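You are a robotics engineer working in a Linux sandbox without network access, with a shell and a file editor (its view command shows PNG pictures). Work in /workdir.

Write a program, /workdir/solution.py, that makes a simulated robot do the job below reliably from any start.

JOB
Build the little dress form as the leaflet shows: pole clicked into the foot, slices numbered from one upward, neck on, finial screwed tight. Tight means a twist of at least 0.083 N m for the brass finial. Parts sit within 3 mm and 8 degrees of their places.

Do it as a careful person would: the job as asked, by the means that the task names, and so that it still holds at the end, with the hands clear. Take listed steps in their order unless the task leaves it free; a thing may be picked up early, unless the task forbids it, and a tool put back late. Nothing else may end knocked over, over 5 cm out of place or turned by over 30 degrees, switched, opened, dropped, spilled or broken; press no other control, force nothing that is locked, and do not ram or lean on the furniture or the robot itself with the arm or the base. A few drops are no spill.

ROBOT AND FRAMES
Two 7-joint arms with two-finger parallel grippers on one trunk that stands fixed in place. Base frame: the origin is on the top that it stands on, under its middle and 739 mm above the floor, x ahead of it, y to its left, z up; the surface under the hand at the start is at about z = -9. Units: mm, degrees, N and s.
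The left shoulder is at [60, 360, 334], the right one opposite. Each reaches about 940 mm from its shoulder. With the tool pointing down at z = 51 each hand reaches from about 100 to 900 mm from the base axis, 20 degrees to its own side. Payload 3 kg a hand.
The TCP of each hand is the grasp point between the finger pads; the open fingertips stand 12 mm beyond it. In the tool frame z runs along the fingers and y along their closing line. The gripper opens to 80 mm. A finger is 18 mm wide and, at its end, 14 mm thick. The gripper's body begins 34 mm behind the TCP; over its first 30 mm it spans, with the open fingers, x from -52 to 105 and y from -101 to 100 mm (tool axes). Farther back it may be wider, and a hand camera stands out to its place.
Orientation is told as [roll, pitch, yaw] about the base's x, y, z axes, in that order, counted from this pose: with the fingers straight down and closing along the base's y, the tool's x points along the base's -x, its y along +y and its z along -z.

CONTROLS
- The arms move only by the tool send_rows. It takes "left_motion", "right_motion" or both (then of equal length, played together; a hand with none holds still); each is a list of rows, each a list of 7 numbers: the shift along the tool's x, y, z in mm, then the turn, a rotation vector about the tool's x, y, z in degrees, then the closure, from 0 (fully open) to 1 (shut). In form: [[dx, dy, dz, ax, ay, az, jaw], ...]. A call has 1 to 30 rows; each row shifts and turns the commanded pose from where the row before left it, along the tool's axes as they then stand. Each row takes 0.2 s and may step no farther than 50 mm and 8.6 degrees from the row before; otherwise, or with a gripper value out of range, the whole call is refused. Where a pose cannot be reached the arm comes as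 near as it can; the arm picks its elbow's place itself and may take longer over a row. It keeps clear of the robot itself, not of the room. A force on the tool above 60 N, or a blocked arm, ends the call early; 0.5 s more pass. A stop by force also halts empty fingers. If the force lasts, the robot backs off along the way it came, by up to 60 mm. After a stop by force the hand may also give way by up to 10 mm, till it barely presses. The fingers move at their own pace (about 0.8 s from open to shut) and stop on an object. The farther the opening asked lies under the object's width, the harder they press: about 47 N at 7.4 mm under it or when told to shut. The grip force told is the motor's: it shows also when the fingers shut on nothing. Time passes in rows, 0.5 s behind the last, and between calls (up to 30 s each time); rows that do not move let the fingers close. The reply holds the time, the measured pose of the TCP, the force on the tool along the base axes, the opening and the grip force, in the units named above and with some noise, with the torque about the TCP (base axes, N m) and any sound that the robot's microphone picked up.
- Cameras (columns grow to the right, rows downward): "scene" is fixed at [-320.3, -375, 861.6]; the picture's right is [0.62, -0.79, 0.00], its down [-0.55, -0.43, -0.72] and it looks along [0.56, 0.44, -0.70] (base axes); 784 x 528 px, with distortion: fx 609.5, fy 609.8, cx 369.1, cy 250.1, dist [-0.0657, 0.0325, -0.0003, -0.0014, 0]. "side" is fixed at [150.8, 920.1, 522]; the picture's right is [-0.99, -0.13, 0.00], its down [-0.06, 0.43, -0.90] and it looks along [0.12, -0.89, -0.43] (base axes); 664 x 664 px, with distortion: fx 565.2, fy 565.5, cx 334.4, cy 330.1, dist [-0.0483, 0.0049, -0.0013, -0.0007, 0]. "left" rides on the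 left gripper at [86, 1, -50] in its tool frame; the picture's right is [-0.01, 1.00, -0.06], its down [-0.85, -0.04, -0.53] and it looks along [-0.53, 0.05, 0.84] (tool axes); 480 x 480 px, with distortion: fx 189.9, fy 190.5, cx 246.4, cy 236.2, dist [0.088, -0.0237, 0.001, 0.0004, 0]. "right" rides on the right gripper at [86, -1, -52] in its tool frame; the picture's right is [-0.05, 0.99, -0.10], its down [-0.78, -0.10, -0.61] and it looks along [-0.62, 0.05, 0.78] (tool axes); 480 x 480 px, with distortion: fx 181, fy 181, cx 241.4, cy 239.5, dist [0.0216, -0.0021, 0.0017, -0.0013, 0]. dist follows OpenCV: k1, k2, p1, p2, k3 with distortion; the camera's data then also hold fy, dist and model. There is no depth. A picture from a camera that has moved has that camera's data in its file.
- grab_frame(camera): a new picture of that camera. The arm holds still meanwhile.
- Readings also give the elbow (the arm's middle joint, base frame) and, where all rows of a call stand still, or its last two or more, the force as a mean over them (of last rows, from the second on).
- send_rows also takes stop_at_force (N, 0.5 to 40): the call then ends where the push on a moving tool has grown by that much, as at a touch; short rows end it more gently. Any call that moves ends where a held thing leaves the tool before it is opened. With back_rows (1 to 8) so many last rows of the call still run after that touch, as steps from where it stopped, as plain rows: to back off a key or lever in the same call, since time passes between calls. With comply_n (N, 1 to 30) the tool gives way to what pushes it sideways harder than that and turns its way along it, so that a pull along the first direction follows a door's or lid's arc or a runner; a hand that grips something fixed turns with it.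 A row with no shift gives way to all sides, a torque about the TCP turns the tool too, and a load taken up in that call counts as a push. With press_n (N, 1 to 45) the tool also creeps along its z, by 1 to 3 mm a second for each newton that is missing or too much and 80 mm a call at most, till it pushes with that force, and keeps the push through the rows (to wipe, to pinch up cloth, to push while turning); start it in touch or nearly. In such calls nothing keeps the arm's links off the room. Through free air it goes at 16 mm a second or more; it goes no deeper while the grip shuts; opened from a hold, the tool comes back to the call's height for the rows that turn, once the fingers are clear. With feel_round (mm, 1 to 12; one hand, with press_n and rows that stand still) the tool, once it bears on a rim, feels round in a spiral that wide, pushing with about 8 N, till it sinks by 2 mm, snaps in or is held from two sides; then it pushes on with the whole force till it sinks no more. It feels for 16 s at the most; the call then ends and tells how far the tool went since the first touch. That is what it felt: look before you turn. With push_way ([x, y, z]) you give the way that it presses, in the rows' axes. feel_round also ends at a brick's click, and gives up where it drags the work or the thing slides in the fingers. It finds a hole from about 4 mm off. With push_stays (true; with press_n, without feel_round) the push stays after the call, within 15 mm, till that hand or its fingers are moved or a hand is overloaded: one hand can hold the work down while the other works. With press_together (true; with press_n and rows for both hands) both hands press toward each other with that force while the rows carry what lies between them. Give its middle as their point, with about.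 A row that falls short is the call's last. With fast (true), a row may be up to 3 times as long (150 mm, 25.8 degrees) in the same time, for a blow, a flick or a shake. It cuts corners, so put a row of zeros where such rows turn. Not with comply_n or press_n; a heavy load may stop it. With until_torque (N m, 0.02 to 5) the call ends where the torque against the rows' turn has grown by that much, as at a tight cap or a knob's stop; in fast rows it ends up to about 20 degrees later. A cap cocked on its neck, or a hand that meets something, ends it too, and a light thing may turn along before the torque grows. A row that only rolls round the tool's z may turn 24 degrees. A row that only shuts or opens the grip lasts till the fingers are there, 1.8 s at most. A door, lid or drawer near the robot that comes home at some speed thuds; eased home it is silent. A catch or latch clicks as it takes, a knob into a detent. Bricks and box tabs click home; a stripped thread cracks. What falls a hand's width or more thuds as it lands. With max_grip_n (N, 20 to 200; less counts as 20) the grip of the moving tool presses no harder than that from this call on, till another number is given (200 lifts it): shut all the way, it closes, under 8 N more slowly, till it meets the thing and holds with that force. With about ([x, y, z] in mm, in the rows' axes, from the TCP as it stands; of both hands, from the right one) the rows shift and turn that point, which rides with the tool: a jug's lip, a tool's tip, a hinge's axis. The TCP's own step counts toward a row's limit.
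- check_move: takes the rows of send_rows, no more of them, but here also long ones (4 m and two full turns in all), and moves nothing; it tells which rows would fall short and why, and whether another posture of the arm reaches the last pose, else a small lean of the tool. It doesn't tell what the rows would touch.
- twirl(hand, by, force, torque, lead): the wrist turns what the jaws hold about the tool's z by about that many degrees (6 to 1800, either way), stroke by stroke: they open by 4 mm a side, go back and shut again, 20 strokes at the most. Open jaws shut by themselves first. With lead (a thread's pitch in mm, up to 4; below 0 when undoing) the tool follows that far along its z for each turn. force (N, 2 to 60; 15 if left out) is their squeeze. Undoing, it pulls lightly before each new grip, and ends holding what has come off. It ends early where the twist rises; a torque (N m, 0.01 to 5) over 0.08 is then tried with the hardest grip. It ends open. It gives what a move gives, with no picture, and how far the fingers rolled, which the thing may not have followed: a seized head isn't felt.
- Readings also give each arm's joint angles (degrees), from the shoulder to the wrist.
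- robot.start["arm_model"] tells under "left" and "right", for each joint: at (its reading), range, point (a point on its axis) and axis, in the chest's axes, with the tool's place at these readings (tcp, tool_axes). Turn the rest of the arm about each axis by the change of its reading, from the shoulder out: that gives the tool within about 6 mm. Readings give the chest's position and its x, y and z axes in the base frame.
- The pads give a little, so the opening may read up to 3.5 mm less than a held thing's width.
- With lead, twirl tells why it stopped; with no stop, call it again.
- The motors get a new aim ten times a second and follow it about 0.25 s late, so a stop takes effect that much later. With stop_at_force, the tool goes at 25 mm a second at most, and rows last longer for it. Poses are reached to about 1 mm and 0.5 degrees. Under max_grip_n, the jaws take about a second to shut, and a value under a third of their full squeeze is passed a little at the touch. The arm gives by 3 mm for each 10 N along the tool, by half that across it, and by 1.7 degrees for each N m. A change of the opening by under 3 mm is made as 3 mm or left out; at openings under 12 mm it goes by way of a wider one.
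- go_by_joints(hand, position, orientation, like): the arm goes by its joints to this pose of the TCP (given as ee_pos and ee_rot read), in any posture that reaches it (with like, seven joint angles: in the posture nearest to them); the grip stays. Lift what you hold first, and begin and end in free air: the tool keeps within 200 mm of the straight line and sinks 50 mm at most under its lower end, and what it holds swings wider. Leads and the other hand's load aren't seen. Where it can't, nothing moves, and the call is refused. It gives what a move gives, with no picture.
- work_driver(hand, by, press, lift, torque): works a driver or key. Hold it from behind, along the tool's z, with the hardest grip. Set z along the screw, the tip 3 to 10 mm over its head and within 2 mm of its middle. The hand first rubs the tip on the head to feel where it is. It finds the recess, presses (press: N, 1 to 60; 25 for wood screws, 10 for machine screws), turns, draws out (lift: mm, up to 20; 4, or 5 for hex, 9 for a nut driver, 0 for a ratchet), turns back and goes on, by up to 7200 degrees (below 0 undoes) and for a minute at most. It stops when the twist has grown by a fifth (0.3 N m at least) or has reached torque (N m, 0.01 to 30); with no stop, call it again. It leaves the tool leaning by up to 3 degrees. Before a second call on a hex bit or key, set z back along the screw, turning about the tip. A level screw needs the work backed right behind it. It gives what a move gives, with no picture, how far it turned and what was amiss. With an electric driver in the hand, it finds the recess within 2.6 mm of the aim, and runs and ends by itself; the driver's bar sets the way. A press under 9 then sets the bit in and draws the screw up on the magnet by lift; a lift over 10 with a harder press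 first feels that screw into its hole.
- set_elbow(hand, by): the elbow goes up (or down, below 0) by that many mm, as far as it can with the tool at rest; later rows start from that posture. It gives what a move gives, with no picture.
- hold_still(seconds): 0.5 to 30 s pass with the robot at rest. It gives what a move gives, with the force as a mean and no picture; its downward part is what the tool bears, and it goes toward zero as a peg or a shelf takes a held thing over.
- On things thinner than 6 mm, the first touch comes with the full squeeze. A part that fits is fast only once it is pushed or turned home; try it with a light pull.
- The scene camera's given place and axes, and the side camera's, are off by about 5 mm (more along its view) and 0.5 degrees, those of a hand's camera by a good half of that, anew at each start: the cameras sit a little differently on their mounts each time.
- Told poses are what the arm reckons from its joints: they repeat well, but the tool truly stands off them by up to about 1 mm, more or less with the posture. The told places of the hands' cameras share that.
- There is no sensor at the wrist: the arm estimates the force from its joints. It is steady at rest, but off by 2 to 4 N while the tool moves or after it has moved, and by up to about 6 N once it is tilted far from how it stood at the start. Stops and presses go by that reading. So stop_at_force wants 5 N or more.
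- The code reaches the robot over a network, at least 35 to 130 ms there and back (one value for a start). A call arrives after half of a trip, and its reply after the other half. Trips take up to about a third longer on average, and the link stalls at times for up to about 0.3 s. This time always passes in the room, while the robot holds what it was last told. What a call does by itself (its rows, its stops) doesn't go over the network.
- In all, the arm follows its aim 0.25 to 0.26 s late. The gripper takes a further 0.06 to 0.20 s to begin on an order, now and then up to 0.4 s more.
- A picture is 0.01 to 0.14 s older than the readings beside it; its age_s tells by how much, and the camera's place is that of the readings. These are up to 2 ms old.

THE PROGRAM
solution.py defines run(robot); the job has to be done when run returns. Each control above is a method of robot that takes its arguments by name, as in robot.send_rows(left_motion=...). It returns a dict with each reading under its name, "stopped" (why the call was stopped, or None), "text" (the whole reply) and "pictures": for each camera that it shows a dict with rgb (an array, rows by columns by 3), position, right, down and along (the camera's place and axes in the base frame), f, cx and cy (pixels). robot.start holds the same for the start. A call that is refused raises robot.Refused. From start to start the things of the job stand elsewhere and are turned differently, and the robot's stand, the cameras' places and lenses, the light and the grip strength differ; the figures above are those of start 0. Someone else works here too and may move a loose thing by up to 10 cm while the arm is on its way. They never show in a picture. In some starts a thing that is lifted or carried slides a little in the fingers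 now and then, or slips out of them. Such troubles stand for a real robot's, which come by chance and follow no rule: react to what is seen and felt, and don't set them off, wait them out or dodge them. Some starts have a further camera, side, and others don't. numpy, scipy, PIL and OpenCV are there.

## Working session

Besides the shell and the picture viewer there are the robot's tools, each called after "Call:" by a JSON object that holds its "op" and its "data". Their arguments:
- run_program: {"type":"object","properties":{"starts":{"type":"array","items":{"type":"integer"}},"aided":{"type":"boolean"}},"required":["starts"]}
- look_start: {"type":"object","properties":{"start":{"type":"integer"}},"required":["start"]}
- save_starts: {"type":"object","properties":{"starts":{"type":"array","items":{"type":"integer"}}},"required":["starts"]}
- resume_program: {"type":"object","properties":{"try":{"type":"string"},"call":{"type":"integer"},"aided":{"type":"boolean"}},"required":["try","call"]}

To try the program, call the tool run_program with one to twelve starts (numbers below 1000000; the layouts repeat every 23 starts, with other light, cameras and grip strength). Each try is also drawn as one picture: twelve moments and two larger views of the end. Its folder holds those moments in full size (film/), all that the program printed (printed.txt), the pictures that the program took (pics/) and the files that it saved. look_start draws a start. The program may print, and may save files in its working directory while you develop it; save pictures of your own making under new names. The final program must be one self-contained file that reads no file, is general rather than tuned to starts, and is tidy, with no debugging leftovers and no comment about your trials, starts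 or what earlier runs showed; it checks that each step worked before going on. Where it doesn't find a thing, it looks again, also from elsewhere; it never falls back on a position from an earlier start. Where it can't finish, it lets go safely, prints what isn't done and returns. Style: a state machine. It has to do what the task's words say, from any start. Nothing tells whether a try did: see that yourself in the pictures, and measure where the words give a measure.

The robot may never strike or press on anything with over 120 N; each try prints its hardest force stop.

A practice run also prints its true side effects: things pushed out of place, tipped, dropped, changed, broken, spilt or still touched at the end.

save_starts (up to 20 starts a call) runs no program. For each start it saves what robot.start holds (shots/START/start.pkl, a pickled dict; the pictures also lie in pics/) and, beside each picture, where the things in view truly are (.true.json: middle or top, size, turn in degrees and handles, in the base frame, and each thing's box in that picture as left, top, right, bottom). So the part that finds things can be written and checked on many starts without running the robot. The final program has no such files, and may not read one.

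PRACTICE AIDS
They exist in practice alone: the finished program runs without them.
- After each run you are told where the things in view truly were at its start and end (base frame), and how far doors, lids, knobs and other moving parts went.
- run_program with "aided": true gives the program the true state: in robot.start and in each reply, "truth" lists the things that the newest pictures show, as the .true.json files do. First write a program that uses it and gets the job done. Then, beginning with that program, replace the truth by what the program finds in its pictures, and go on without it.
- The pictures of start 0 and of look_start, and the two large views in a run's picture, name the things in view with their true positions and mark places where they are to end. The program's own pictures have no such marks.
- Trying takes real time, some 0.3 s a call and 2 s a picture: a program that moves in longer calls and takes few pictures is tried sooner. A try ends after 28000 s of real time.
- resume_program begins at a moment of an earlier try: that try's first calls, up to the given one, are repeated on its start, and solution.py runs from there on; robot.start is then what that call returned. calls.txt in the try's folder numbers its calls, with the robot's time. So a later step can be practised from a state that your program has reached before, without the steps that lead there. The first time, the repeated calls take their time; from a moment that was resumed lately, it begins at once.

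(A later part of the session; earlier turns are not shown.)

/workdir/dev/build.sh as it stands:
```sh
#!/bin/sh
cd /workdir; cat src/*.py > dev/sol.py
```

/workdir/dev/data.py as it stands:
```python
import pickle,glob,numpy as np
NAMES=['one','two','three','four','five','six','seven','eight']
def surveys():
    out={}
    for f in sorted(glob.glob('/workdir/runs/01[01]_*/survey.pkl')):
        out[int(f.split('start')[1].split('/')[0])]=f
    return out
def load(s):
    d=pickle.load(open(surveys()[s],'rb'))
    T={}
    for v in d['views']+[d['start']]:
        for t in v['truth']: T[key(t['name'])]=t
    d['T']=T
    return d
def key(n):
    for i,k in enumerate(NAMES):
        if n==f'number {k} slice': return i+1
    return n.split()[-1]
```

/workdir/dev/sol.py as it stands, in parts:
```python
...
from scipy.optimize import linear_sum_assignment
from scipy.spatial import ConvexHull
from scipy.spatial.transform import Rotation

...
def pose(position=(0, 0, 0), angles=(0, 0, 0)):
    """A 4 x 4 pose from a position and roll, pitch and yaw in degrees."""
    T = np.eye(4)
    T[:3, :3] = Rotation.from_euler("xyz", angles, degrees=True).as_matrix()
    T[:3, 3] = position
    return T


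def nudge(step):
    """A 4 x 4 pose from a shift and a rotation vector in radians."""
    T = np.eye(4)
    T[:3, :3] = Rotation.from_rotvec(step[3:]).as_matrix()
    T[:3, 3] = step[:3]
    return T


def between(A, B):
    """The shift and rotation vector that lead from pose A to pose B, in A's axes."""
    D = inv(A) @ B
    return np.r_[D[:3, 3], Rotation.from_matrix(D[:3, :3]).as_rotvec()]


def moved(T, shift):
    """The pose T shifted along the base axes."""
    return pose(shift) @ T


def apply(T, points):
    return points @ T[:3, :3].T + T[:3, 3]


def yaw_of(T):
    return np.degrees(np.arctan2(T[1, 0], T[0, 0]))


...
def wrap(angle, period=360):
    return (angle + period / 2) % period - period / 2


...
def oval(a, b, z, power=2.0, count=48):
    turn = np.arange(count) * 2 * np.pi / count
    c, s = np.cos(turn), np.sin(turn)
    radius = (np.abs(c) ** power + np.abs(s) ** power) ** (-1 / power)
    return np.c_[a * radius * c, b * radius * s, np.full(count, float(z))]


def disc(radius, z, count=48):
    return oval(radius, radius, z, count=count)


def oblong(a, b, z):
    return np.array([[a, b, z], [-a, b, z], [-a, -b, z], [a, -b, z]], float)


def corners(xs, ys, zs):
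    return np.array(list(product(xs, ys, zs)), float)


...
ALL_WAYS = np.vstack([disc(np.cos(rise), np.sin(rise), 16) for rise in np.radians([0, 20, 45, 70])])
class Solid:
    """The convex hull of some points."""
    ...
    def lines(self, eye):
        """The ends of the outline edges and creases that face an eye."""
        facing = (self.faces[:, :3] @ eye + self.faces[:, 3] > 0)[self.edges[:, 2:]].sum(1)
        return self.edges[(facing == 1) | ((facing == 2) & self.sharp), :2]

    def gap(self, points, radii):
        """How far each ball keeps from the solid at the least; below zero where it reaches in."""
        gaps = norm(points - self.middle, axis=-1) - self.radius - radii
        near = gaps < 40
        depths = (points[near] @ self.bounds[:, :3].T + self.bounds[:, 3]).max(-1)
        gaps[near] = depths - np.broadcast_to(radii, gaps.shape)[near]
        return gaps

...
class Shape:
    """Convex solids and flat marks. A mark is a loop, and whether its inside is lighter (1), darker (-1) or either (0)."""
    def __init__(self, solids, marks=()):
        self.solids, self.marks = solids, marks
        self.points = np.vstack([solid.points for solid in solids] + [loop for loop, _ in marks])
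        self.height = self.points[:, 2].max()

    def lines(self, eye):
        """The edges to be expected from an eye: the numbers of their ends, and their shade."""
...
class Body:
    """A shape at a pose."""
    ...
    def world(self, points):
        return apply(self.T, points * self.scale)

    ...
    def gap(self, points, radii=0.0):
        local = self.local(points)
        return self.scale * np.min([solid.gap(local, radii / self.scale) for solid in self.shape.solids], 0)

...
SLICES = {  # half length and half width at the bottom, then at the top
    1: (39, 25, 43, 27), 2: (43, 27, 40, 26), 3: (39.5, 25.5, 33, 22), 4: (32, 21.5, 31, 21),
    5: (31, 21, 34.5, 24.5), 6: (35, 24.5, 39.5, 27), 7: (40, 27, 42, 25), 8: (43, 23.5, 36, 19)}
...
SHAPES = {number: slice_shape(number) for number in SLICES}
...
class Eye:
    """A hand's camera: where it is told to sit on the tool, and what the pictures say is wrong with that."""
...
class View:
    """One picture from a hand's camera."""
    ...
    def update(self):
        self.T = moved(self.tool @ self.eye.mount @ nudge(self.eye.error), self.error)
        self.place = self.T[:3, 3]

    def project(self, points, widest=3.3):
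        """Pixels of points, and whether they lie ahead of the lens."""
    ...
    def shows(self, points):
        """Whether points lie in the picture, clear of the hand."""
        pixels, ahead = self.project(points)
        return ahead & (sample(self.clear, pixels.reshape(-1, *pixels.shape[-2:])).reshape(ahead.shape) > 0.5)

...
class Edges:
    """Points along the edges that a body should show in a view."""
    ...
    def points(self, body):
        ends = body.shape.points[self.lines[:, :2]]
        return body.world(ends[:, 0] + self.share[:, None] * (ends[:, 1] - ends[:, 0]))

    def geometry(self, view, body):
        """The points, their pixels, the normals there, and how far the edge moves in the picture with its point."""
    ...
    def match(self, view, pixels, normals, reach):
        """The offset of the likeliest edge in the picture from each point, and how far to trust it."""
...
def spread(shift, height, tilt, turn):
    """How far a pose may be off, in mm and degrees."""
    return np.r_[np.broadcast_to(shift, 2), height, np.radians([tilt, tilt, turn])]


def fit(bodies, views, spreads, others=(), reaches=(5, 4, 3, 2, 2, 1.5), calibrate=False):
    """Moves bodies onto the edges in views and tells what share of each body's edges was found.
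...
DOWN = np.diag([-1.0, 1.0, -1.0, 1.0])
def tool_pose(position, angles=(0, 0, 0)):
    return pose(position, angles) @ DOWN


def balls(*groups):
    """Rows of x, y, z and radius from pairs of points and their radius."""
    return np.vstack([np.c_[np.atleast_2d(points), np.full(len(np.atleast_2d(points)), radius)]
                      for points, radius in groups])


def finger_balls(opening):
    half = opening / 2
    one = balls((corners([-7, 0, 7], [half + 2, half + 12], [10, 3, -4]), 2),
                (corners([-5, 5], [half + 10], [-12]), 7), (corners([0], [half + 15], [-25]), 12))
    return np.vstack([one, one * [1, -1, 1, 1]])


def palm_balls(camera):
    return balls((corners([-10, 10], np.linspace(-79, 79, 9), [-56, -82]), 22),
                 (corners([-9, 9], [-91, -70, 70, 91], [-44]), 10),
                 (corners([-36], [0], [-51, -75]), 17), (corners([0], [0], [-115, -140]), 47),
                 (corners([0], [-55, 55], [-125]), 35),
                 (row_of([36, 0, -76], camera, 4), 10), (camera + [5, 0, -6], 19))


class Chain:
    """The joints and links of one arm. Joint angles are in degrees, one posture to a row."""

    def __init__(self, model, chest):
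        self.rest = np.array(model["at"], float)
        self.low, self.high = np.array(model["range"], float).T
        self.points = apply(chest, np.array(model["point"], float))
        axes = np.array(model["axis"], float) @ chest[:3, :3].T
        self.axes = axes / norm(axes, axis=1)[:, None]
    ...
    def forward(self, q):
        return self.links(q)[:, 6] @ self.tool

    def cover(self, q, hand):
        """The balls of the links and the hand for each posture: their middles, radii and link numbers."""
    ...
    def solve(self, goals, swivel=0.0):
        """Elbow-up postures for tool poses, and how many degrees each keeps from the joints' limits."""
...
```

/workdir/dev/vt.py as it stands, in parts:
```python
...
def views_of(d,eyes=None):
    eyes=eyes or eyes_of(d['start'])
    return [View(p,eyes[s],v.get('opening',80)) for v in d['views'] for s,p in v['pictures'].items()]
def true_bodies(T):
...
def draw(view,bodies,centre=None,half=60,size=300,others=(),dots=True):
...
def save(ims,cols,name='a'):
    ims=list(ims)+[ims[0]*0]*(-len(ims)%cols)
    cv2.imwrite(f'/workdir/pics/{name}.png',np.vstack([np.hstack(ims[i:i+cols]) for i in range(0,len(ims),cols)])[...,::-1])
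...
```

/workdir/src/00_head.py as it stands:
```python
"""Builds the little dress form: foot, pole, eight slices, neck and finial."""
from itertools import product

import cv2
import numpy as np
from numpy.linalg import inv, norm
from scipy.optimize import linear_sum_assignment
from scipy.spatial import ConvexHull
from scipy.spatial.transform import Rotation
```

View /workdir/pics/a.png

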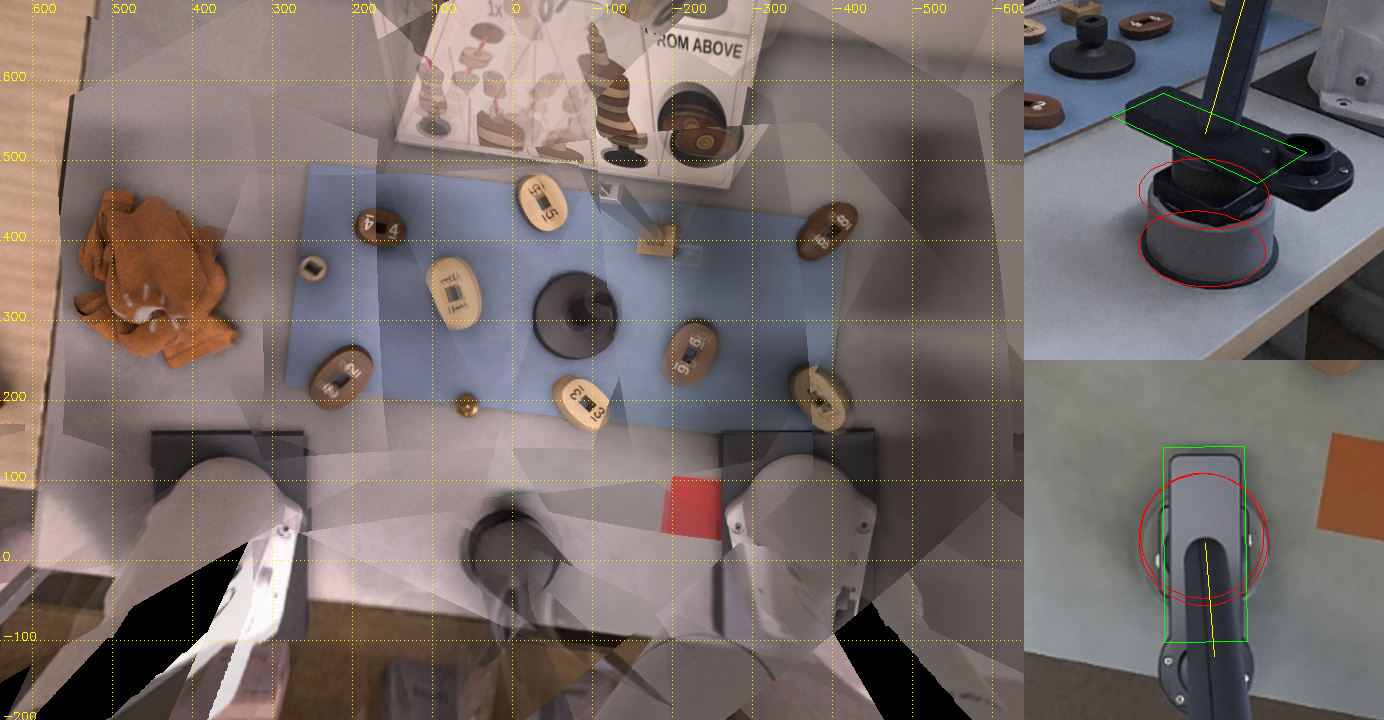

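```bash
cd /workdir; cat > src/50_room.py <<'E'
# ---------------------------------------------------------------- the room and the ways through it

class Trouble(Exception):
    """A step did not go as it should."""


def block(name, xs, ys, zs, T=np.eye(4)):
    return Body(name, Shape([Solid(corners(xs, ys, zs))]), T)


class Room:
    """What is known of everything that the arms have to keep clear of."""

    GIVE = 3.0  # surfaces count as this much lower, so that fingertips may come down close to them

    def __init__(self, shoulders):
        self.things = {}
        self.table, self.board, self.scale = 0.0, None, 1.0
        self.plates = [(shoulder + [-30, 0, -333], (132, 98)) for shoulder in shoulders]
        post = Shape([Solid(disc(55, -10, 16), disc(55, 50, 16)), Solid(corners([-70, 67], [-30, 30], [50, 101])),
                      Solid(disc(20, 100, 16), disc(20, 700, 16) - [150, 0, 0])])
        base = Shape([Solid(disc(74, -333, 16), disc(62, -190, 16), corners([-155, -40], [-95, 95], [-333]))])
        self.stand = [Body("stand", post, np.eye(4))] + [Body("stand", base, pose(shoulder)) for shoulder in shoulders] + [
            block("plate", [-a, a], [-b, b], [-20, -self.GIVE], pose(top)) for top, (a, b) in self.plates]
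        self.around = [block("bench", [100, 800], [-700, 700], [-20, 195]),
                       Body("bench", Shape([Solid(corners([500, 800], [-700, 700], [195]),
                                                  corners([550, 800], [-700, 700], [275]))]), np.eye(4)),
                       block("wall", [-800, 800], [-900, -490], [-20, 1200]),
                       block("shelf", [330, 900], [-900, 900], [790, 1200])]

    def furnish(self, board, scale):
        """Sets the table, the walls and the shelf by the work board. Its x points away from the robot."""
        self.board, self.scale, self.table = board, scale, board[2, 3] - BOARD[2] * scale
        depth, length = BOARD[:2] * scale
        self.around = [block("table", [-900, 900], [-1200, 1200], [-200, -BOARD[2] * scale - self.GIVE], board),
                       block("board", [-depth, depth], [-length, length], [-20, -self.GIVE], board),
                       block("wall", [-900, 900], [-1200, -635], [-20, 1200], board),
                       block("wall", [350, 900], [-1200, 1200], [-20, 1200], board),
                       block("shelf", [20, 900], [-1200, 1200], [795, 1200], board)]

    def floor(self, points, rim=3.0):
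        """The height of the table, board or plate under each point, their rims taken so much farther out."""
        heights = np.full(points.shape[:-1], self.table)
        heights[(np.abs(apply(inv(self.board), points)[..., :2]) < BOARD[:2] * self.scale + rim).all(-1)] = self.board[2, 3]
        for top, size in self.plates:
            heights[(np.abs(points - top)[..., :2] < np.add(size, rim)).all(-1)] = top[2]
        return heights

    def gaps(self, middles, radii, skip=()):
        """The least gap between each set of balls and the room."""
        bodies = self.stand + self.around + [body for name, body in self.things.items() if name not in skip]
        return np.min([body.gap(middles, radii).min(-1) for body in bodies], 0)


class Arm:
    """One arm: its readings, its moves, and the planning of them."""

    MARGIN = 16.0
    SWIVELS = (0, 20, -20, 40, -40, 60, -60)

    def __init__(self, side, link):
        self.side, self.link = side, link
        self.outward = 1 if side == "left" else -1
        start = link.readings
        chest = pose(start["chest position"])
        chest[:3, :3] = np.transpose(start["chest axes"])
        self.chain = Chain(start["arm_model"][side], chest)
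        self.eye = Eye(start["pictures"][side], self.T)
        self.palm = palm_balls(self.eye.mount[:3, 3])
        self.aim, self.opening = self.T, 80.0
        self.held = None  # the body in the fingers, with its pose in the tool's frame
        self.room = self.other = None

    def reading(self, name):
        return np.array(self.link.readings[f"{self.side}_{name}"], float)

    @property
    def T(self):
        return tool_pose(self.reading("ee_pos"), self.reading("ee_rot"))

    @property
    def q(self):
        return self.reading("joint angles")

    @property
    def width(self):
        return float(self.reading("width"))

    # planning

    def hand(self, opening=None):
        groups = [finger_balls(self.width if opening is None else opening), self.palm]
        if self.held:
            outline = self.held.shape.outline
            groups.append(balls((self.held.world(outline), 0)))
        return np.vstack(groups)

    def clearance(self, q, opening=None, skip=(), other_q=None):
        """The least gap between this arm and anything else, itself included, for each posture."""
        middles, radii, links = self.chain.cover(q, self.hand(opening))
        moving = links >= 2
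        gaps = self.room.gaps(middles[:, moving], (radii + 8 * (links < 6))[moving], skip)
        other_q = self.other.q if other_q is None else other_q
        theirs, sizes, _ = self.other.chain.cover(other_q[None], HAND_ROUGH)
        apart = cdist(middles.reshape(-1, 3), theirs[0]).reshape(len(q), len(radii), -1) - radii[:, None] - sizes
        far, near = links >= 5, links <= 1
        own = norm(middles[:, far, None] - middles[:, None, near], axis=-1) - radii[far, None] - radii[near]
        return np.min([gaps, apart.min((1, 2)) - ROBOT_GAP, own.min((1, 2)) - ROBOT_GAP], 0)

    def postures(self, paths, **options):
        """For each path of tool poses: the best posture at each pose, its least clearance, and the cost of the swivel."""
        paths = np.asarray(paths)
        best = np.zeros((*paths.shape[:2], 7)), np.full(len(paths), -99.0), np.zeros(len(paths))
        merit = np.full(len(paths), -99.0)
        for swivel in self.SWIVELS:
            cost = abs(swivel) / 8
            todo = np.flatnonzero(merit < self.MARGIN + 4 - cost)
            if not len(todo):
                break
            q, spare = self.chain.solve(paths[todo].reshape(-1, 4, 4), swivel)
            q, spare = q.reshape(len(todo), -1, 7), spare.reshape(len(todo), -1).min(1)
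            good = (spare > 1.5) & (np.abs(np.diff(q, axis=1)) < 100).all((1, 2))
            if good.any():
                todo, q, spare = todo[good], q[good], spare[good]
                gaps = self.clearance(q.reshape(-1, 7), **options).reshape(len(todo), -1).min(1)
                worth = np.minimum(gaps, self.MARGIN + 4) - cost - np.maximum(8 - spare, 0)
                better = worth > merit[todo]
                merit[todo[better]] = worth[better]
                for store, values in zip(best, (q, gaps, np.full(len(todo), cost))):
                    store[todo[better]] = values[better]
        return best

    def route(self, goal, barred):
        """Postures that lead from here to a goal posture with straight joint moves between them."""
        ends = np.array([self.q, goal])
        poses = []
        for T in self.chain.forward(ends):
            inward = np.array([340 - T[0, 3], -T[1, 3], 0])
            level = tool_pose(T[:3, 3], (0, 0, yaw_of(T @ DOWN)))
            for rise, share in product((0, 50, 110, 180, 260), (0, 0.3, 0.65)):
                if (rise or share) and T[2, 3] + rise < 480:
                    poses.append(moved(T if rise < 100 else level, share * inward + [0, 0, rise]))
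        q, gaps, _ = self.postures(np.array(poses)[:, None])
        nodes = np.vstack([ends, q[gaps > self.MARGIN, 0]])
        needed = np.minimum(self.clearance(nodes) - 3, self.MARGIN)
        costs = 25 + norm((nodes[:, None] - nodes) * [1, 1, 0.5, 1, 0.3, 0.3, 0.3], axis=-1)
        for a, b in barred:
            costs[np.ix_(np.abs(nodes - a).max(1) < 6, np.abs(nodes - b).max(1) < 6)] = np.inf
        checked = set()
        while True:
            lengths, before = dijkstra(costs, indices=0, return_predecessors=True)
            if np.isinf(lengths[1]):
                raise Trouble(f"no clear way for the {self.side} arm")
            path = [1]
            while path[0]:
                path.insert(0, before[path[0]])
            hops = set(zip(path, path[1:])) - checked
            if not hops:
                return nodes[path[1:]]
            for a, b in hops:
                share = np.linspace(0, 1, 4 + int(np.abs(nodes[a] - nodes[b]).max() / 3 + costs[a, b] / 6))
                way = nodes[a] + share[:, None] * (nodes[b] - nodes[a])
                floor = np.minimum(needed[a] + 40 * share, needed[b] + 40 * (1 - share)).clip(max=self.MARGIN)
                if (self.clearance(way) < floor).any():
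                    costs[a, b] = np.inf
                checked.add((a, b))

    # moving

    def travel(self, T, q=None):
        """Goes through free air to a tool pose."""
        if q is None:
            q, gaps, _ = self.postures([[T]])
            if gaps[0] < 3:
                raise Trouble(f"no room for the {self.side} arm")
            q = q[0, 0]
        barred = []
        while len(barred) < 8:
            way = self.route(q, barred)
            for node, goal in zip(way, [*self.chain.forward(way)[:-1], T]):
                angles = Rotation.from_matrix((goal @ DOWN)[:3, :3]).as_euler("xyz", degrees=True)
                try:
                    reply = self.link.call("go_by_joints", hand=self.side, position=goal[:3, 3].tolist(),
                                           orientation=angles.tolist(), like=node.tolist())
                except self.link.robot.Refused:
                    barred.append((self.q, node))
                    break
                self.aim = self.T if reply["stopped"] else goal
                if reply["stopped"]:
                    raise Trouble(f"the {self.side} arm was stopped on its way")
            else:
                return
        raise Trouble(f"the {self.side} arm was refused its way")

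    def rows(self, rows, **options):
        """Sends rows of shift and turn at the present opening, and tells whether they were stopped."""
        jaw = 1 - self.opening / 80
        for first in range(0, len(rows), 30):
            motion = [[*map(float, row), jaw] for row in rows[first:first + 30]]
            reply = self.link.call("send_rows", **{f"{self.side}_motion": motion}, **options)
            if reply["stopped"]:
                self.aim = self.T
                return True
            for row in motion:
                self.aim = self.aim @ nudge(np.r_[row[:3], np.radians(row[3:6])])
        return False

    def slide(self, T, step=20.0, **options):
        """Goes straight to a tool pose, and tells whether it was stopped on the way."""
        shift, turn = np.split(between(self.aim, T), 2)
        count = int(max(norm(shift) / step, np.degrees(norm(turn)) / 6)) + 1
        turned = Rotation.from_rotvec(np.arange(count)[:, None] * turn / count)
        return self.rows(np.c_[turned.inv().apply(shift / count), np.tile(np.degrees(turn) / count, (count, 1))], **options)

    def set_jaws(self, opening):
        self.opening = float(np.clip(opening, 0, 80))
        self.rows(np.zeros((3, 6)))

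    def look(self):
        return View(self.link.robot.grab_frame(camera=self.side)["pictures"][self.side], self.eye, self.width)


class Link:
    """The robot, with its newest readings."""

    def __init__(self, robot):
        self.robot, self.readings = robot, dict(robot.start)

    def call(self, control, **arguments):
        reply = getattr(self.robot, control)(**arguments)
        self.readings.update(reply)
        return reply


E
python3 - <<'E'
p='/workdir/src/00_head.py'; s=open(p).read()
s=s.replace('from scipy.spatial import ConvexHull\n','from scipy.sparse.csgraph import dijkstra\nfrom scipy.spatial import ConvexHull\nfrom scipy.spatial.distance import cdist\n'); open(p,'w').write(s)
p='/workdir/src/40_kinematics.py'; s=open(p).read()
s=s.replace('''class Chain:''','''HAND_ROUGH = balls((corners([0], [-60, 0, 60], [-70, -120]), 52), (corners([0], [-35, 35], [-15]), 32), ([80, 0, -60], 32))
ROBOT_GAP = 10.0


class Chain:'''); open(p,'w').write(s)
p='/workdir/src/20_shapes.py'; s=open(p).read()
s=s.replace('HOLE = ','BOARD = np.array([136.0, 328.0, 6.0])  # half depth, half length, thickness\nHOLE = '); open(p,'w').write(s)
p='/workdir/src/10_geometry.py'; s=open(p).read()
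s=s.replace('''        self.height = self.points[:, 2].max()
''','''        self.height = self.points[:, 2].max()
        self.outline = self.points[np.unique((self.points @ np.vstack([ALL_WAYS, -ALL_WAYS]).T).argmax(0))]
'''); open(p,'w').write(s)
E
cat > dev/aid.py <<'E'
# dev only: a room from the truth
def key_(n):
    for i,k in enumerate(['one','two','three','four','five','six','seven','eight']):
        if n==f'number {k} slice': return i+1
    return n.split()[-1]
def true_room(room,T):
    sc=T['board']['size'][0]/656 if 'board' in T else T['pole']['size'][2]/167.2
    for k,t in T.items():
        if k not in SHAPES: continue
        z=t['foot_top_z'][0] if t['tilt']<1 else t['centre'][2]-SHAPES[k].height*sc/2
        room.things[k]=Body(k,SHAPES[k],pose([*t['centre'][:2],z],(0,0,t['yaw'])),sc)
    p=room.things['pole'].T
    room.things['holder']=Body('holder',SHAPES['holder'],moved(p,(0,0,-4)),sc)
    if 'board' in T: board=pose([*T['board']['centre'][:2],T['foot']['foot_top_z'][0]],(0,0,T['board']['yaw']+90))
    else:
        board=pose([*p[:2,3],T['foot']['foot_top_z'][0]],(0,0,wrap(yaw_of(p)+90,180)))@pose((-89*sc,103*sc,0))
    room.furnish(board,sc)
    t=T['leaflet']; L=pose([*t['centre'][:2],room.table],(0,0,t['yaw']+90))
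    room.things['leaflet']=Body('leaflet',Shape([Solid(corners([-97,97],[-210,210],[0]),corners([80,97],[-210,210],[266]))]),L)
    if 't-shirt' in T: room.things['shirt']=Body('shirt',Shape([Solid(disc(115,0,16),disc(60,90,16))]),pose([*T['t-shirt']['centre'][:2],room.table]))
def make_arms(robot):
    link=Link(robot); L,R=Arm('left',link),Arm('right',link)
    room=Room([L.chain.shoulder,R.chain.shoulder]); L.room=R.room=room; L.other,R.other=R,L
    return link,room,L,R
E
cat > dev/closeups.py <<'E'
def run(robot):
    import pickle,time
    link,room,L,R=make_arms(robot)
    T={key_(t['name']):t for t in robot.start['truth']}
    views=[]
    def shot(a):
        r=robot.grab_frame(camera=a.side); r['opening']=a.width; views.append(r)
        T.update({key_(t['name']):t for t in r['truth']})
    park=lambda a: a.travel(tool_pose((480,a.outward*350,450)))
    for a in (L,R): a.slide(moved(a.aim,(0,0,max(0,380-a.aim[2,3]))))
    for a in (L,R): park(a); shot(a)
    for a in (L,R):
        for x,y,yaw in ((360,150,-90),(340,120,-180),(400,300,60)):
            a.travel(tool_pose((x,a.outward*y,250),(0,0,a.outward*yaw))); shot(a)
        park(a)
    true_room(room,T)
    rng=np.random.default_rng(0)
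    for a in (L,R):
        for k,b in room.things.items():
            if k in('leaflet','shirt') or (b.T[1,3]*a.outward<-90): continue
            c=b.world(np.array([0,0,b.shape.height*(0.92 if k=='pole' else .5)]))
            got=[]
            for rep,(elev,dist) in enumerate([(75,95),(35,110),(30,120)]+[(25,100),(55,80)]*(k in('foot','pole','neck','finial',8))):
                P=[];Y=[]
                for yaw in rng.permutation(24)*15:
                    for pitch in (0,-15,15,30):
                        Rm=tool_pose((0,0,0),(0,0,yaw))@pose(angles=(0,pitch,0))
                        way=Rm[:3,:3]@[-1,0,0]; way[2]=0; way/=norm(way); e=np.radians(elev); ray=way*np.cos(e)-[0,0,np.sin(e)]
                        loc=Rm[:3,:3].T@ray; ang=np.degrees(np.arctan2(-loc[0],loc[2]))
                        if not 10<ang<52 or any(abs(wrap(yaw-g))<50 for g in got[-2:]): continue
                        P.append(moved(Rm,c-dist*ray*(1.3 if k=='foot' else 1)-Rm[:3,:3]@a.eye.mount[:3,3])); Y.append(yaw)
                if not P: continue
                q,g,cost=a.postures(np.array(P)[:,None])
                for i in np.flatnonzero(g>14)[:3]:
                    try:
                        t=time.time(); a.travel(P[i],q[i,0]); shot(a); got.append(Y[i]); break
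                    except Trouble as e: print(k,e)
            print(a.side,k,got,link.readings['clock'],[l for l in link.readings['text'].split('\n') if 'leant' in l or 'hardest' in l])
        park(a)
    pickle.dump(dict(start=robot.start,views=views,T=T),open('close.pkl','wb'))
E
dev/build.sh; cat dev/sol.py dev/aid.py dev/closeups.py > solution.py
```

```text
(no output)
```

Call:
{"op": "run_program", "data": {"starts": [35], "aided": true}}

```text
start 35: the program ran to its end; ended at 386 s after 185 calls; force stops 0; side effects: none; picture: runs/014_start35/film.png
truly, at the start (base frame, mm): iron foot middle [304.0, -76.0, 25.0], turned -106.0 degrees; number one slice middle [334.0, 72.0, 4.0], turned -162.0 degrees; number two slice middle [230.0, 216.0, 4.0], turned 135.0 degrees; number three slice middle [197.0, -84.0, 4.0], turned 46.0 degrees; number four slice middle [413.0, 166.0, 4.0], turned -101.0 degrees; number five slice middle [440.0, -33.0, 4.0], turned 28.0 degrees; number six slice middle [261.0, -222.0, 4.0], turned 152.0 degrees; number seven slice middle [204.0, -383.0, 4.0], turned -139.0 degrees; number eight slice middle [410.0, -393.0, 4.0], turned 133.0 degrees; wooden neck middle [364.0, 248.0, 5.0], turned 55.0 degrees; flat pole middle [400.0, -184.0, 87.0], turned 84.0 degrees; brass finial middle [195.0, 59.0, 11.0], turned 4.0 degrees; leaflet middle [590.0, -78.0, 123.0], turned -99.0 degrees; blue work board middle [320.0, -68.0, 6.0], turned -96.0 degrees
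truly, at the end (base frame, mm): iron foot middle [304.0, -76.0, 25.0], turned -106.0 degrees; number one slice middle [334.0, 72.0, 4.0], turned -162.0 degrees; number two slice middle [230.0, 216.0, 4.0], turned 135.0 degrees; number three slice middle [197.0, -84.0, 4.0], turned 46.0 degrees; number four slice middle [413.0, 166.0, 4.0], turned -101.0 degrees; number five slice middle [440.0, -33.0, 4.0], turned 28.0 degrees; number six slice middle [261.0, -222.0, 4.0], turned 152.0 degrees; number seven slice middle [204.0, -383.0, 4.0], turned -139.0 degrees; number eight slice middle [410.0, -393.0, 4.0], turned 133.0 degrees; wooden neck middle [364.0, 248.0, 5.0], turned 55.0 degrees; flat pole middle [400.0, -184.0, 87.0], turned 84.0 degrees; brass finial middle [195.0, 59.0, 11.0], turned 4.0 degrees
left foot [np.int64(60), np.int64(195), np.int64(0), np.int64(300), np.int64(165)] 62.5 []
left 1 [np.int64(60), np.int64(120), np.int64(345)] 85.9 []
2 no clear way for the left arm
left 2 [np.int64(240), np.int64(0)] 99.6 []
left 3 [np.int64(75), np.int64(315), np.int64(225)] 120.3 []
left 4 [np.int64(210), np.int64(45), np.int64(105)] 141.0 []
left 5 [np.int64(195), np.int64(60), np.int64(285)] 159.6 []
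neck no clear way for the left arm
left neck [np.int64(255), np.int64(135), np.int64(330), np.int64(60), np.int64(135)] 184.5 []
left finial [np.int64(270), np.int64(165), np.int64(330), np.int64(240), np.int64(120)] 212.2 []
right foot [np.int64(120), np.int64(30), np.int64(300), np.int64(240), np.int64(150)] 243.8 []
right 1 [np.int64(330), np.int64(45), np.int64(210)] 258.5 []
right 3 [np.int64(15), np.int64(120), np.int64(270)] 278.4 []
right 5 [np.int64(150), np.int64(0), np.int64(60)] 297.0 []
6 no clear way for the right arm
6 no clear way for the right arm
6 no clear way for the right arm
right 6 [np.int64(195), np.int64(135)] 310.0 []
7 no clear way for the right arm
7 no clear way for the right arm
right 7 [] 310.0 []
right 8 [np.int64(195), np.int64(345), np.int64(90), np.int64(150), np.int64(210)] 335.2 []
right pole [np.int64(210), np.int64(105), np.int64(345), np.int64(285), np.int64(135)] 355.1 []
right finial [np.int64(0), np.int64(150), np.int64(210), np.int64(60), np.int64(285)] 380.4 []
right holder [] 380.4 []
```

```bash
cd /workdir; cat >> dev/vt.py <<'E'
def close(run='014_start35'):
    d=pickle.load(open(f'/workdir/runs/{run}/close.pkl','rb')); V=views_of(d); B=true_bodies(d['T'])
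    return d,V,B
def best_views(V,b,n=3):
    c=b.world(np.array([[0,0,b.shape.height*(.9 if b.name=='pole' else .5)]]))
    return sorted([v for v in V if v.shows(c)[0] and np.abs(v.project(c)[0]-240).max()<190],key=lambda v:norm(v.place-c))[:n]
E
./py <<'E'
d,V,B=close(); bs=list(B.values())
q=fit(bs,V,[spread(2,2,.1,2) for b in bs],calibrate=True)
print(len(V),q,bs[0].scale,[np.r_[e.error[:3],np.degrees(e.error[3:])] for e in (V[0].eye,V[-1].eye)])
ims=[]
for k in ('foot','pole','neck','finial',8):
    b=B[k]
    for v in best_views(V,b,5):
        if k=='pole': ims.append(draw(v,[b],b.world(np.array([0,0,155.])),40,300,dots=False))
        else: ims.append(near(v,b,300,dots=False))
save(ims,5)
E
```

```text
68 [0.3  0.68 0.81 0.71 0.59 0.68 0.79 0.86 0.41 0.45 0.75 0.47 0.76] 1.0320722796933195 [array([-0.23,  0.12,  1.09, -0.08, -0.11,  0.39]), array([ 1.35, -0.04, -1.13, -0.24,  0.05,  0.06])]
```

View /workdir/pics/a.png

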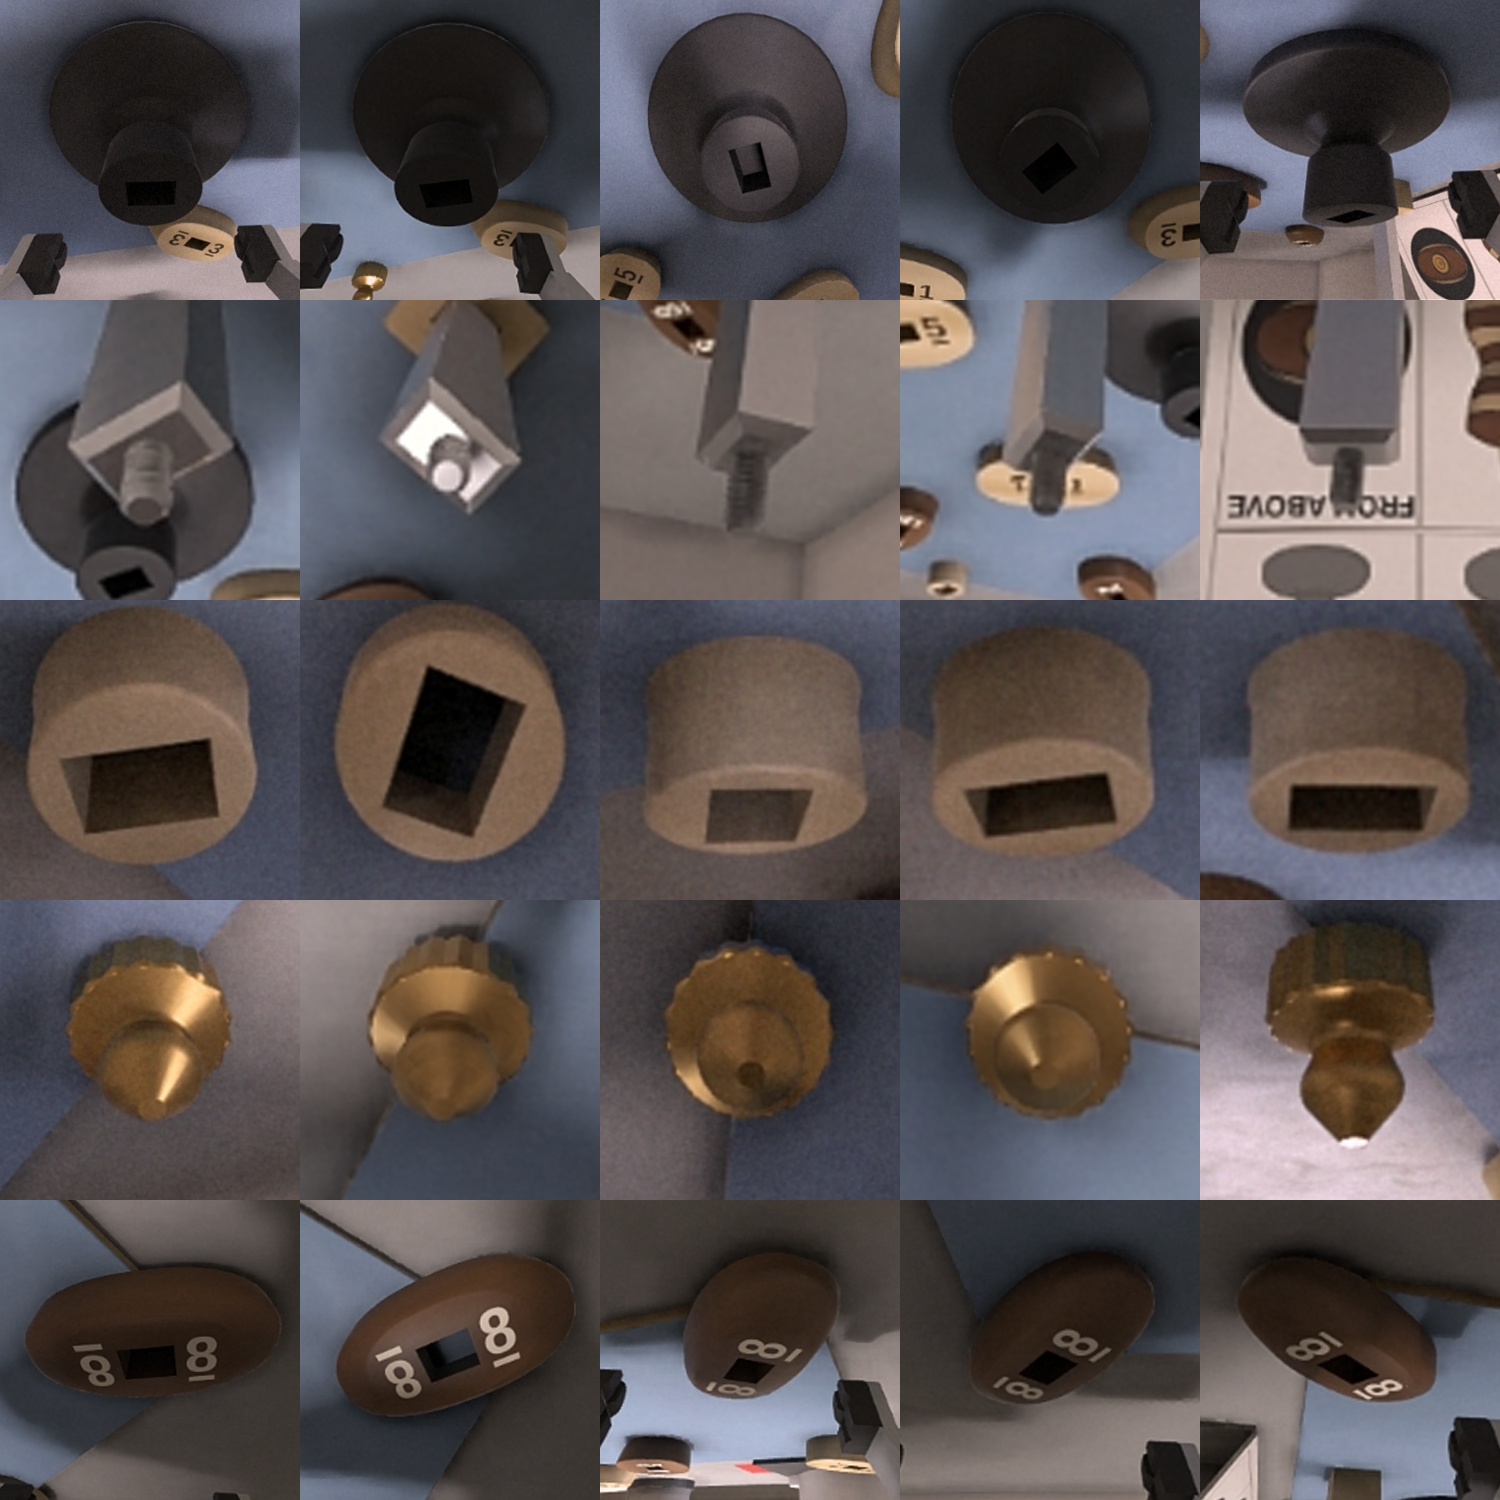

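```bash
cd /workdir; cat > dev/learn.py <<'E'
from vt import *
def learn(b,V,make,p,sig,others,reaches=(5,4,3,2,2,1.5,1.5,1.5),tilt=.02):
    p=np.array(p,float); p0=p.copy(); sig=np.broadcast_to(sig,p.shape)
    for reach in reaches:
        b.shape=make(*p); base=b.shape
        D=[]
        for i in range(len(p)):
            pp=p.copy(); pp[i]+=.01; D.append((make(*pp).points-base.points)/.01)
        D=np.array(D)
        sl=np.r_[spread(3,3,tilt,3),sig]; N=np.diag(sl**-2.); g=np.r_[np.zeros(6),-(p-p0)/sig**2]; ok=n=0
        for v in V:
            if norm(v.place-b.T[:3,3])>(330 if b.name=='pole' else 240): continue
            e=Edges(v,b,others)
            if len(e)<12: continue
            pts,px,nr,s=e.geometry(v,b); off,tr=e.match(v,px,nr,reach); w=tr/(1+(off/(.3*reach))**2)
            R=b.T[:3,:3]; dl=D[:,e.lines[:,0]]*(1-e.share[:,None])+D[:,e.lines[:,1]]*e.share[:,None]
            J=np.c_[s@R,np.cross(pts-b.T[:3,3],s)@R,np.einsum('pni,ni->np',dl,s@R)*b.scale]
            N+=J.T@(w[:,None]*J); g+=J.T@(w*off); ok+=(tr*(abs(off)<.8)).sum(); n+=len(e)
        st=np.linalg.solve(N,g); b.T=b.T@nudge(st[:6]); p+=st[6:]
    b.shape=make(*p)
    return p,ok/max(n,1)
def mk_slice(a,b,c,d,e,f,h,pw,hx,hy):
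    return Shape([Solid(oval(a,b,0,pw),oval(e,f,h/2,pw),oval(c,d,h,pw))],[(oblong(hx,hy,h),0)])
def mk_8(a,b,c,d,e,f,g,i,h,pw,hx,hy):
    return Shape([Solid(oval(a,b,0,pw),oval(e,f,h*.4,pw),oval(g,i,h*.75,pw),oval(c,d,h,pw))],[(oblong(hx,hy,h),0)])
def mk_foot(r,z1,z2,r2,z3,r3,z4,hx,hy,r4):
    return Shape([Solid(disc(r,0),disc(r,z1),disc(r2,z2)),Solid(disc(r3,z3),disc(r4,z4))],[(oblong(hx,hy,z4),-1)])
def mk_pole(a,b,z1,c,z2,r,z3):
    return Shape([Solid(oblong(a,b,0),oblong(a,b,z1),oblong(a-c,b-c,z2)),Solid(disc(r,z2,16),disc(r,z3,16))])
def mk_neck(a,b,h,hx,hy): return Shape([Solid(disc(a,0),disc(b,h))],[(oblong(hx,hy,h),-1)])
def mk_fin(r,z1,r2,z2,r3,z3,r4,z4,r5,z5):
    return Shape([Solid(disc(r,0),disc(r,z1),disc(r2,z2)),Solid(disc(r2,z2),disc(r3,z3),disc(r4,z4),disc(r5,z5))])
def mk_holder(a,b,h): return Shape([Solid(oblong(a,b,0),oblong(a,b,h))])
E
./py <<'E'
from learn import *
d,V,B=close(); d2=load(35); V+=views_of(d2,{'left':V[0].eye,'right':V[-1].eye}); bs=list(B.values())
P={k:(mk_slice,[a,b,c,d_,(a+c)/2,(b+d_)/2,15,2.3,9.5,6.5],[3]*6+[1,.3,1,1]) for k,(a,b,c,d_) in SLICES.items()}
P[8]=(mk_8,[43,23.5,28,16,41,22,36,19.5,15,2.3,9.5,6.5],[3]*8+[1,.3,1,1])
P['foot']=(mk_foot,[51.5,8,18,17,30,16,54,9,6,16],3); P['pole']=(mk_pole,[8.5,5.5,153,1.5,155,3,167],1.5)
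P['neck']=(mk_neck,[14.5,13,17,9.5,6.5],2); P['finial']=(mk_fin,[13,9,5,12.5,7,17,6.5,20,2,28],1.5); P['holder']=(mk_holder,[22,17,23],3)
for it in range(3):
    for k,(mk,p,s) in P.items(): B[k].shape=mk(*p)
    fit(bs,V,[spread(2,2,.02,2) for b in bs],calibrate=True,reaches=(4,3,2,1.5) if it==0 else (2,1.5))
    for b in bs: b.scale=678/656
    for k,(mk,p,s) in P.items():
        p,q=learn(B[k],V,mk,p,s,bs,reaches=(6,5,4,3,2) if it==0 else (3,2,1.5)); P[k]=(mk,p,s)
        if it==2: print(k,p,round(q,2),B[k].T[:3,3],round(yaw_of(B[k].T),1),d['T'].get(k,{}).get('centre'))
print([np.r_[e.error[:3],np.degrees(e.error[3:])] for e in (V[0].eye,V[-1].eye)], np.std([v.error for v in V],0))
pickle.dump((V,B),open('/tmp/learn.pkl','wb'))
ims=[]
for k in B:
    b=B[k]
    for v in best_views(V,b,3)[::2]:
        if k=='pole': ims.append(draw(v,[b],b.world(np.array([0,0,155.])),40,256))
        else: ims.append(near(v,b,256,others=bs))
save(ims,6)
E
```

```text
1 [40.02 25.41 42.83 27.16 41.   26.   14.39  2.4   8.74  6.11] 0.86 [333.92  71.48  -2.42] -162.8 [334.0, 72.0, 4.0]
2 [43.04 27.01 39.59 25.51 41.69 26.97 14.48  2.4   8.92  6.13] 0.9 [230.17 215.82  -2.62] 134.6 [230.0, 216.0, 4.0]
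3 [39.3  25.18 31.6  21.57 35.68 23.38 14.58  2.41  8.91  6.11] 0.94 [197.01 -84.32  -2.64] 46.3 [197.0, -84.0, 4.0]
4 [31.98 21.5  29.48 20.25 31.03 17.89 14.51  2.37  8.71  6.12] 0.77 [413.64 165.75  -2.5 ] -101.8 [413.0, 166.0, 4.0]
5 [31.27 20.02 34.49 24.29 32.75 22.75 14.37  2.39  8.92  6.09] 0.78 [440.64 -32.89  -2.22] 28.4 [440.0, -33.0, 4.0]
6 [34.49 24.3  39.22 27.07 36.79 26.09 14.54  2.4   9.    5.99] 0.77 [ 261.7  -221.73   -2.69] 151.2 [261.0, -222.0, 4.0]
7 [40.  27.  42.  25.  41.  26.  15.   2.3  9.5  6.5] 0.0 [ 203.7  -382.95   -3.12] -139.5 [204.0, -383.0, 4.0]
8 [42.35 23.38 28.24 15.83 43.36 21.14 38.38 18.16 14.29  2.39  8.93  6.12] 0.78 [ 410.3  -393.1    -2.02] 133.0 [410.0, -393.0, 4.0]
foot [51.15  9.45 18.31 17.91 32.5  18.73 53.28  8.7   5.88 18.28] 0.62 [304.11 -76.47  -1.67] -105.5 [304.0, -76.0, 25.0]
pole [  8.36   5.51 153.43   1.81 155.22   2.53 166.36] 0.8 [ 399.93 -183.99    3.76] 83.0 [400.0, -184.0, 87.0]
neck [15.5  13.99 16.82  8.93  6.1 ] 0.83 [364.36 248.62  -2.91] 54.5 [364.0, 248.0, 5.0]
finial [13.22 10.09  5.47 13.71  7.66 19.73  7.36 21.62  1.82 27.71] 0.76 [195.04  58.82  -2.37] 3.9 [195.0, 59.0, 11.0]
holder [20.57 17.7  22.87] 0.91 [ 399.84 -184.19   -2.59] 83.3 None
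[array([-0.18,  0.24,  1.15, -0.13, -0.1 ,  0.36]), array([-0.18,  0.24,  1.15, -0.13, -0.1 ,  0.36])] [0.28 0.33 0.2 ]
```

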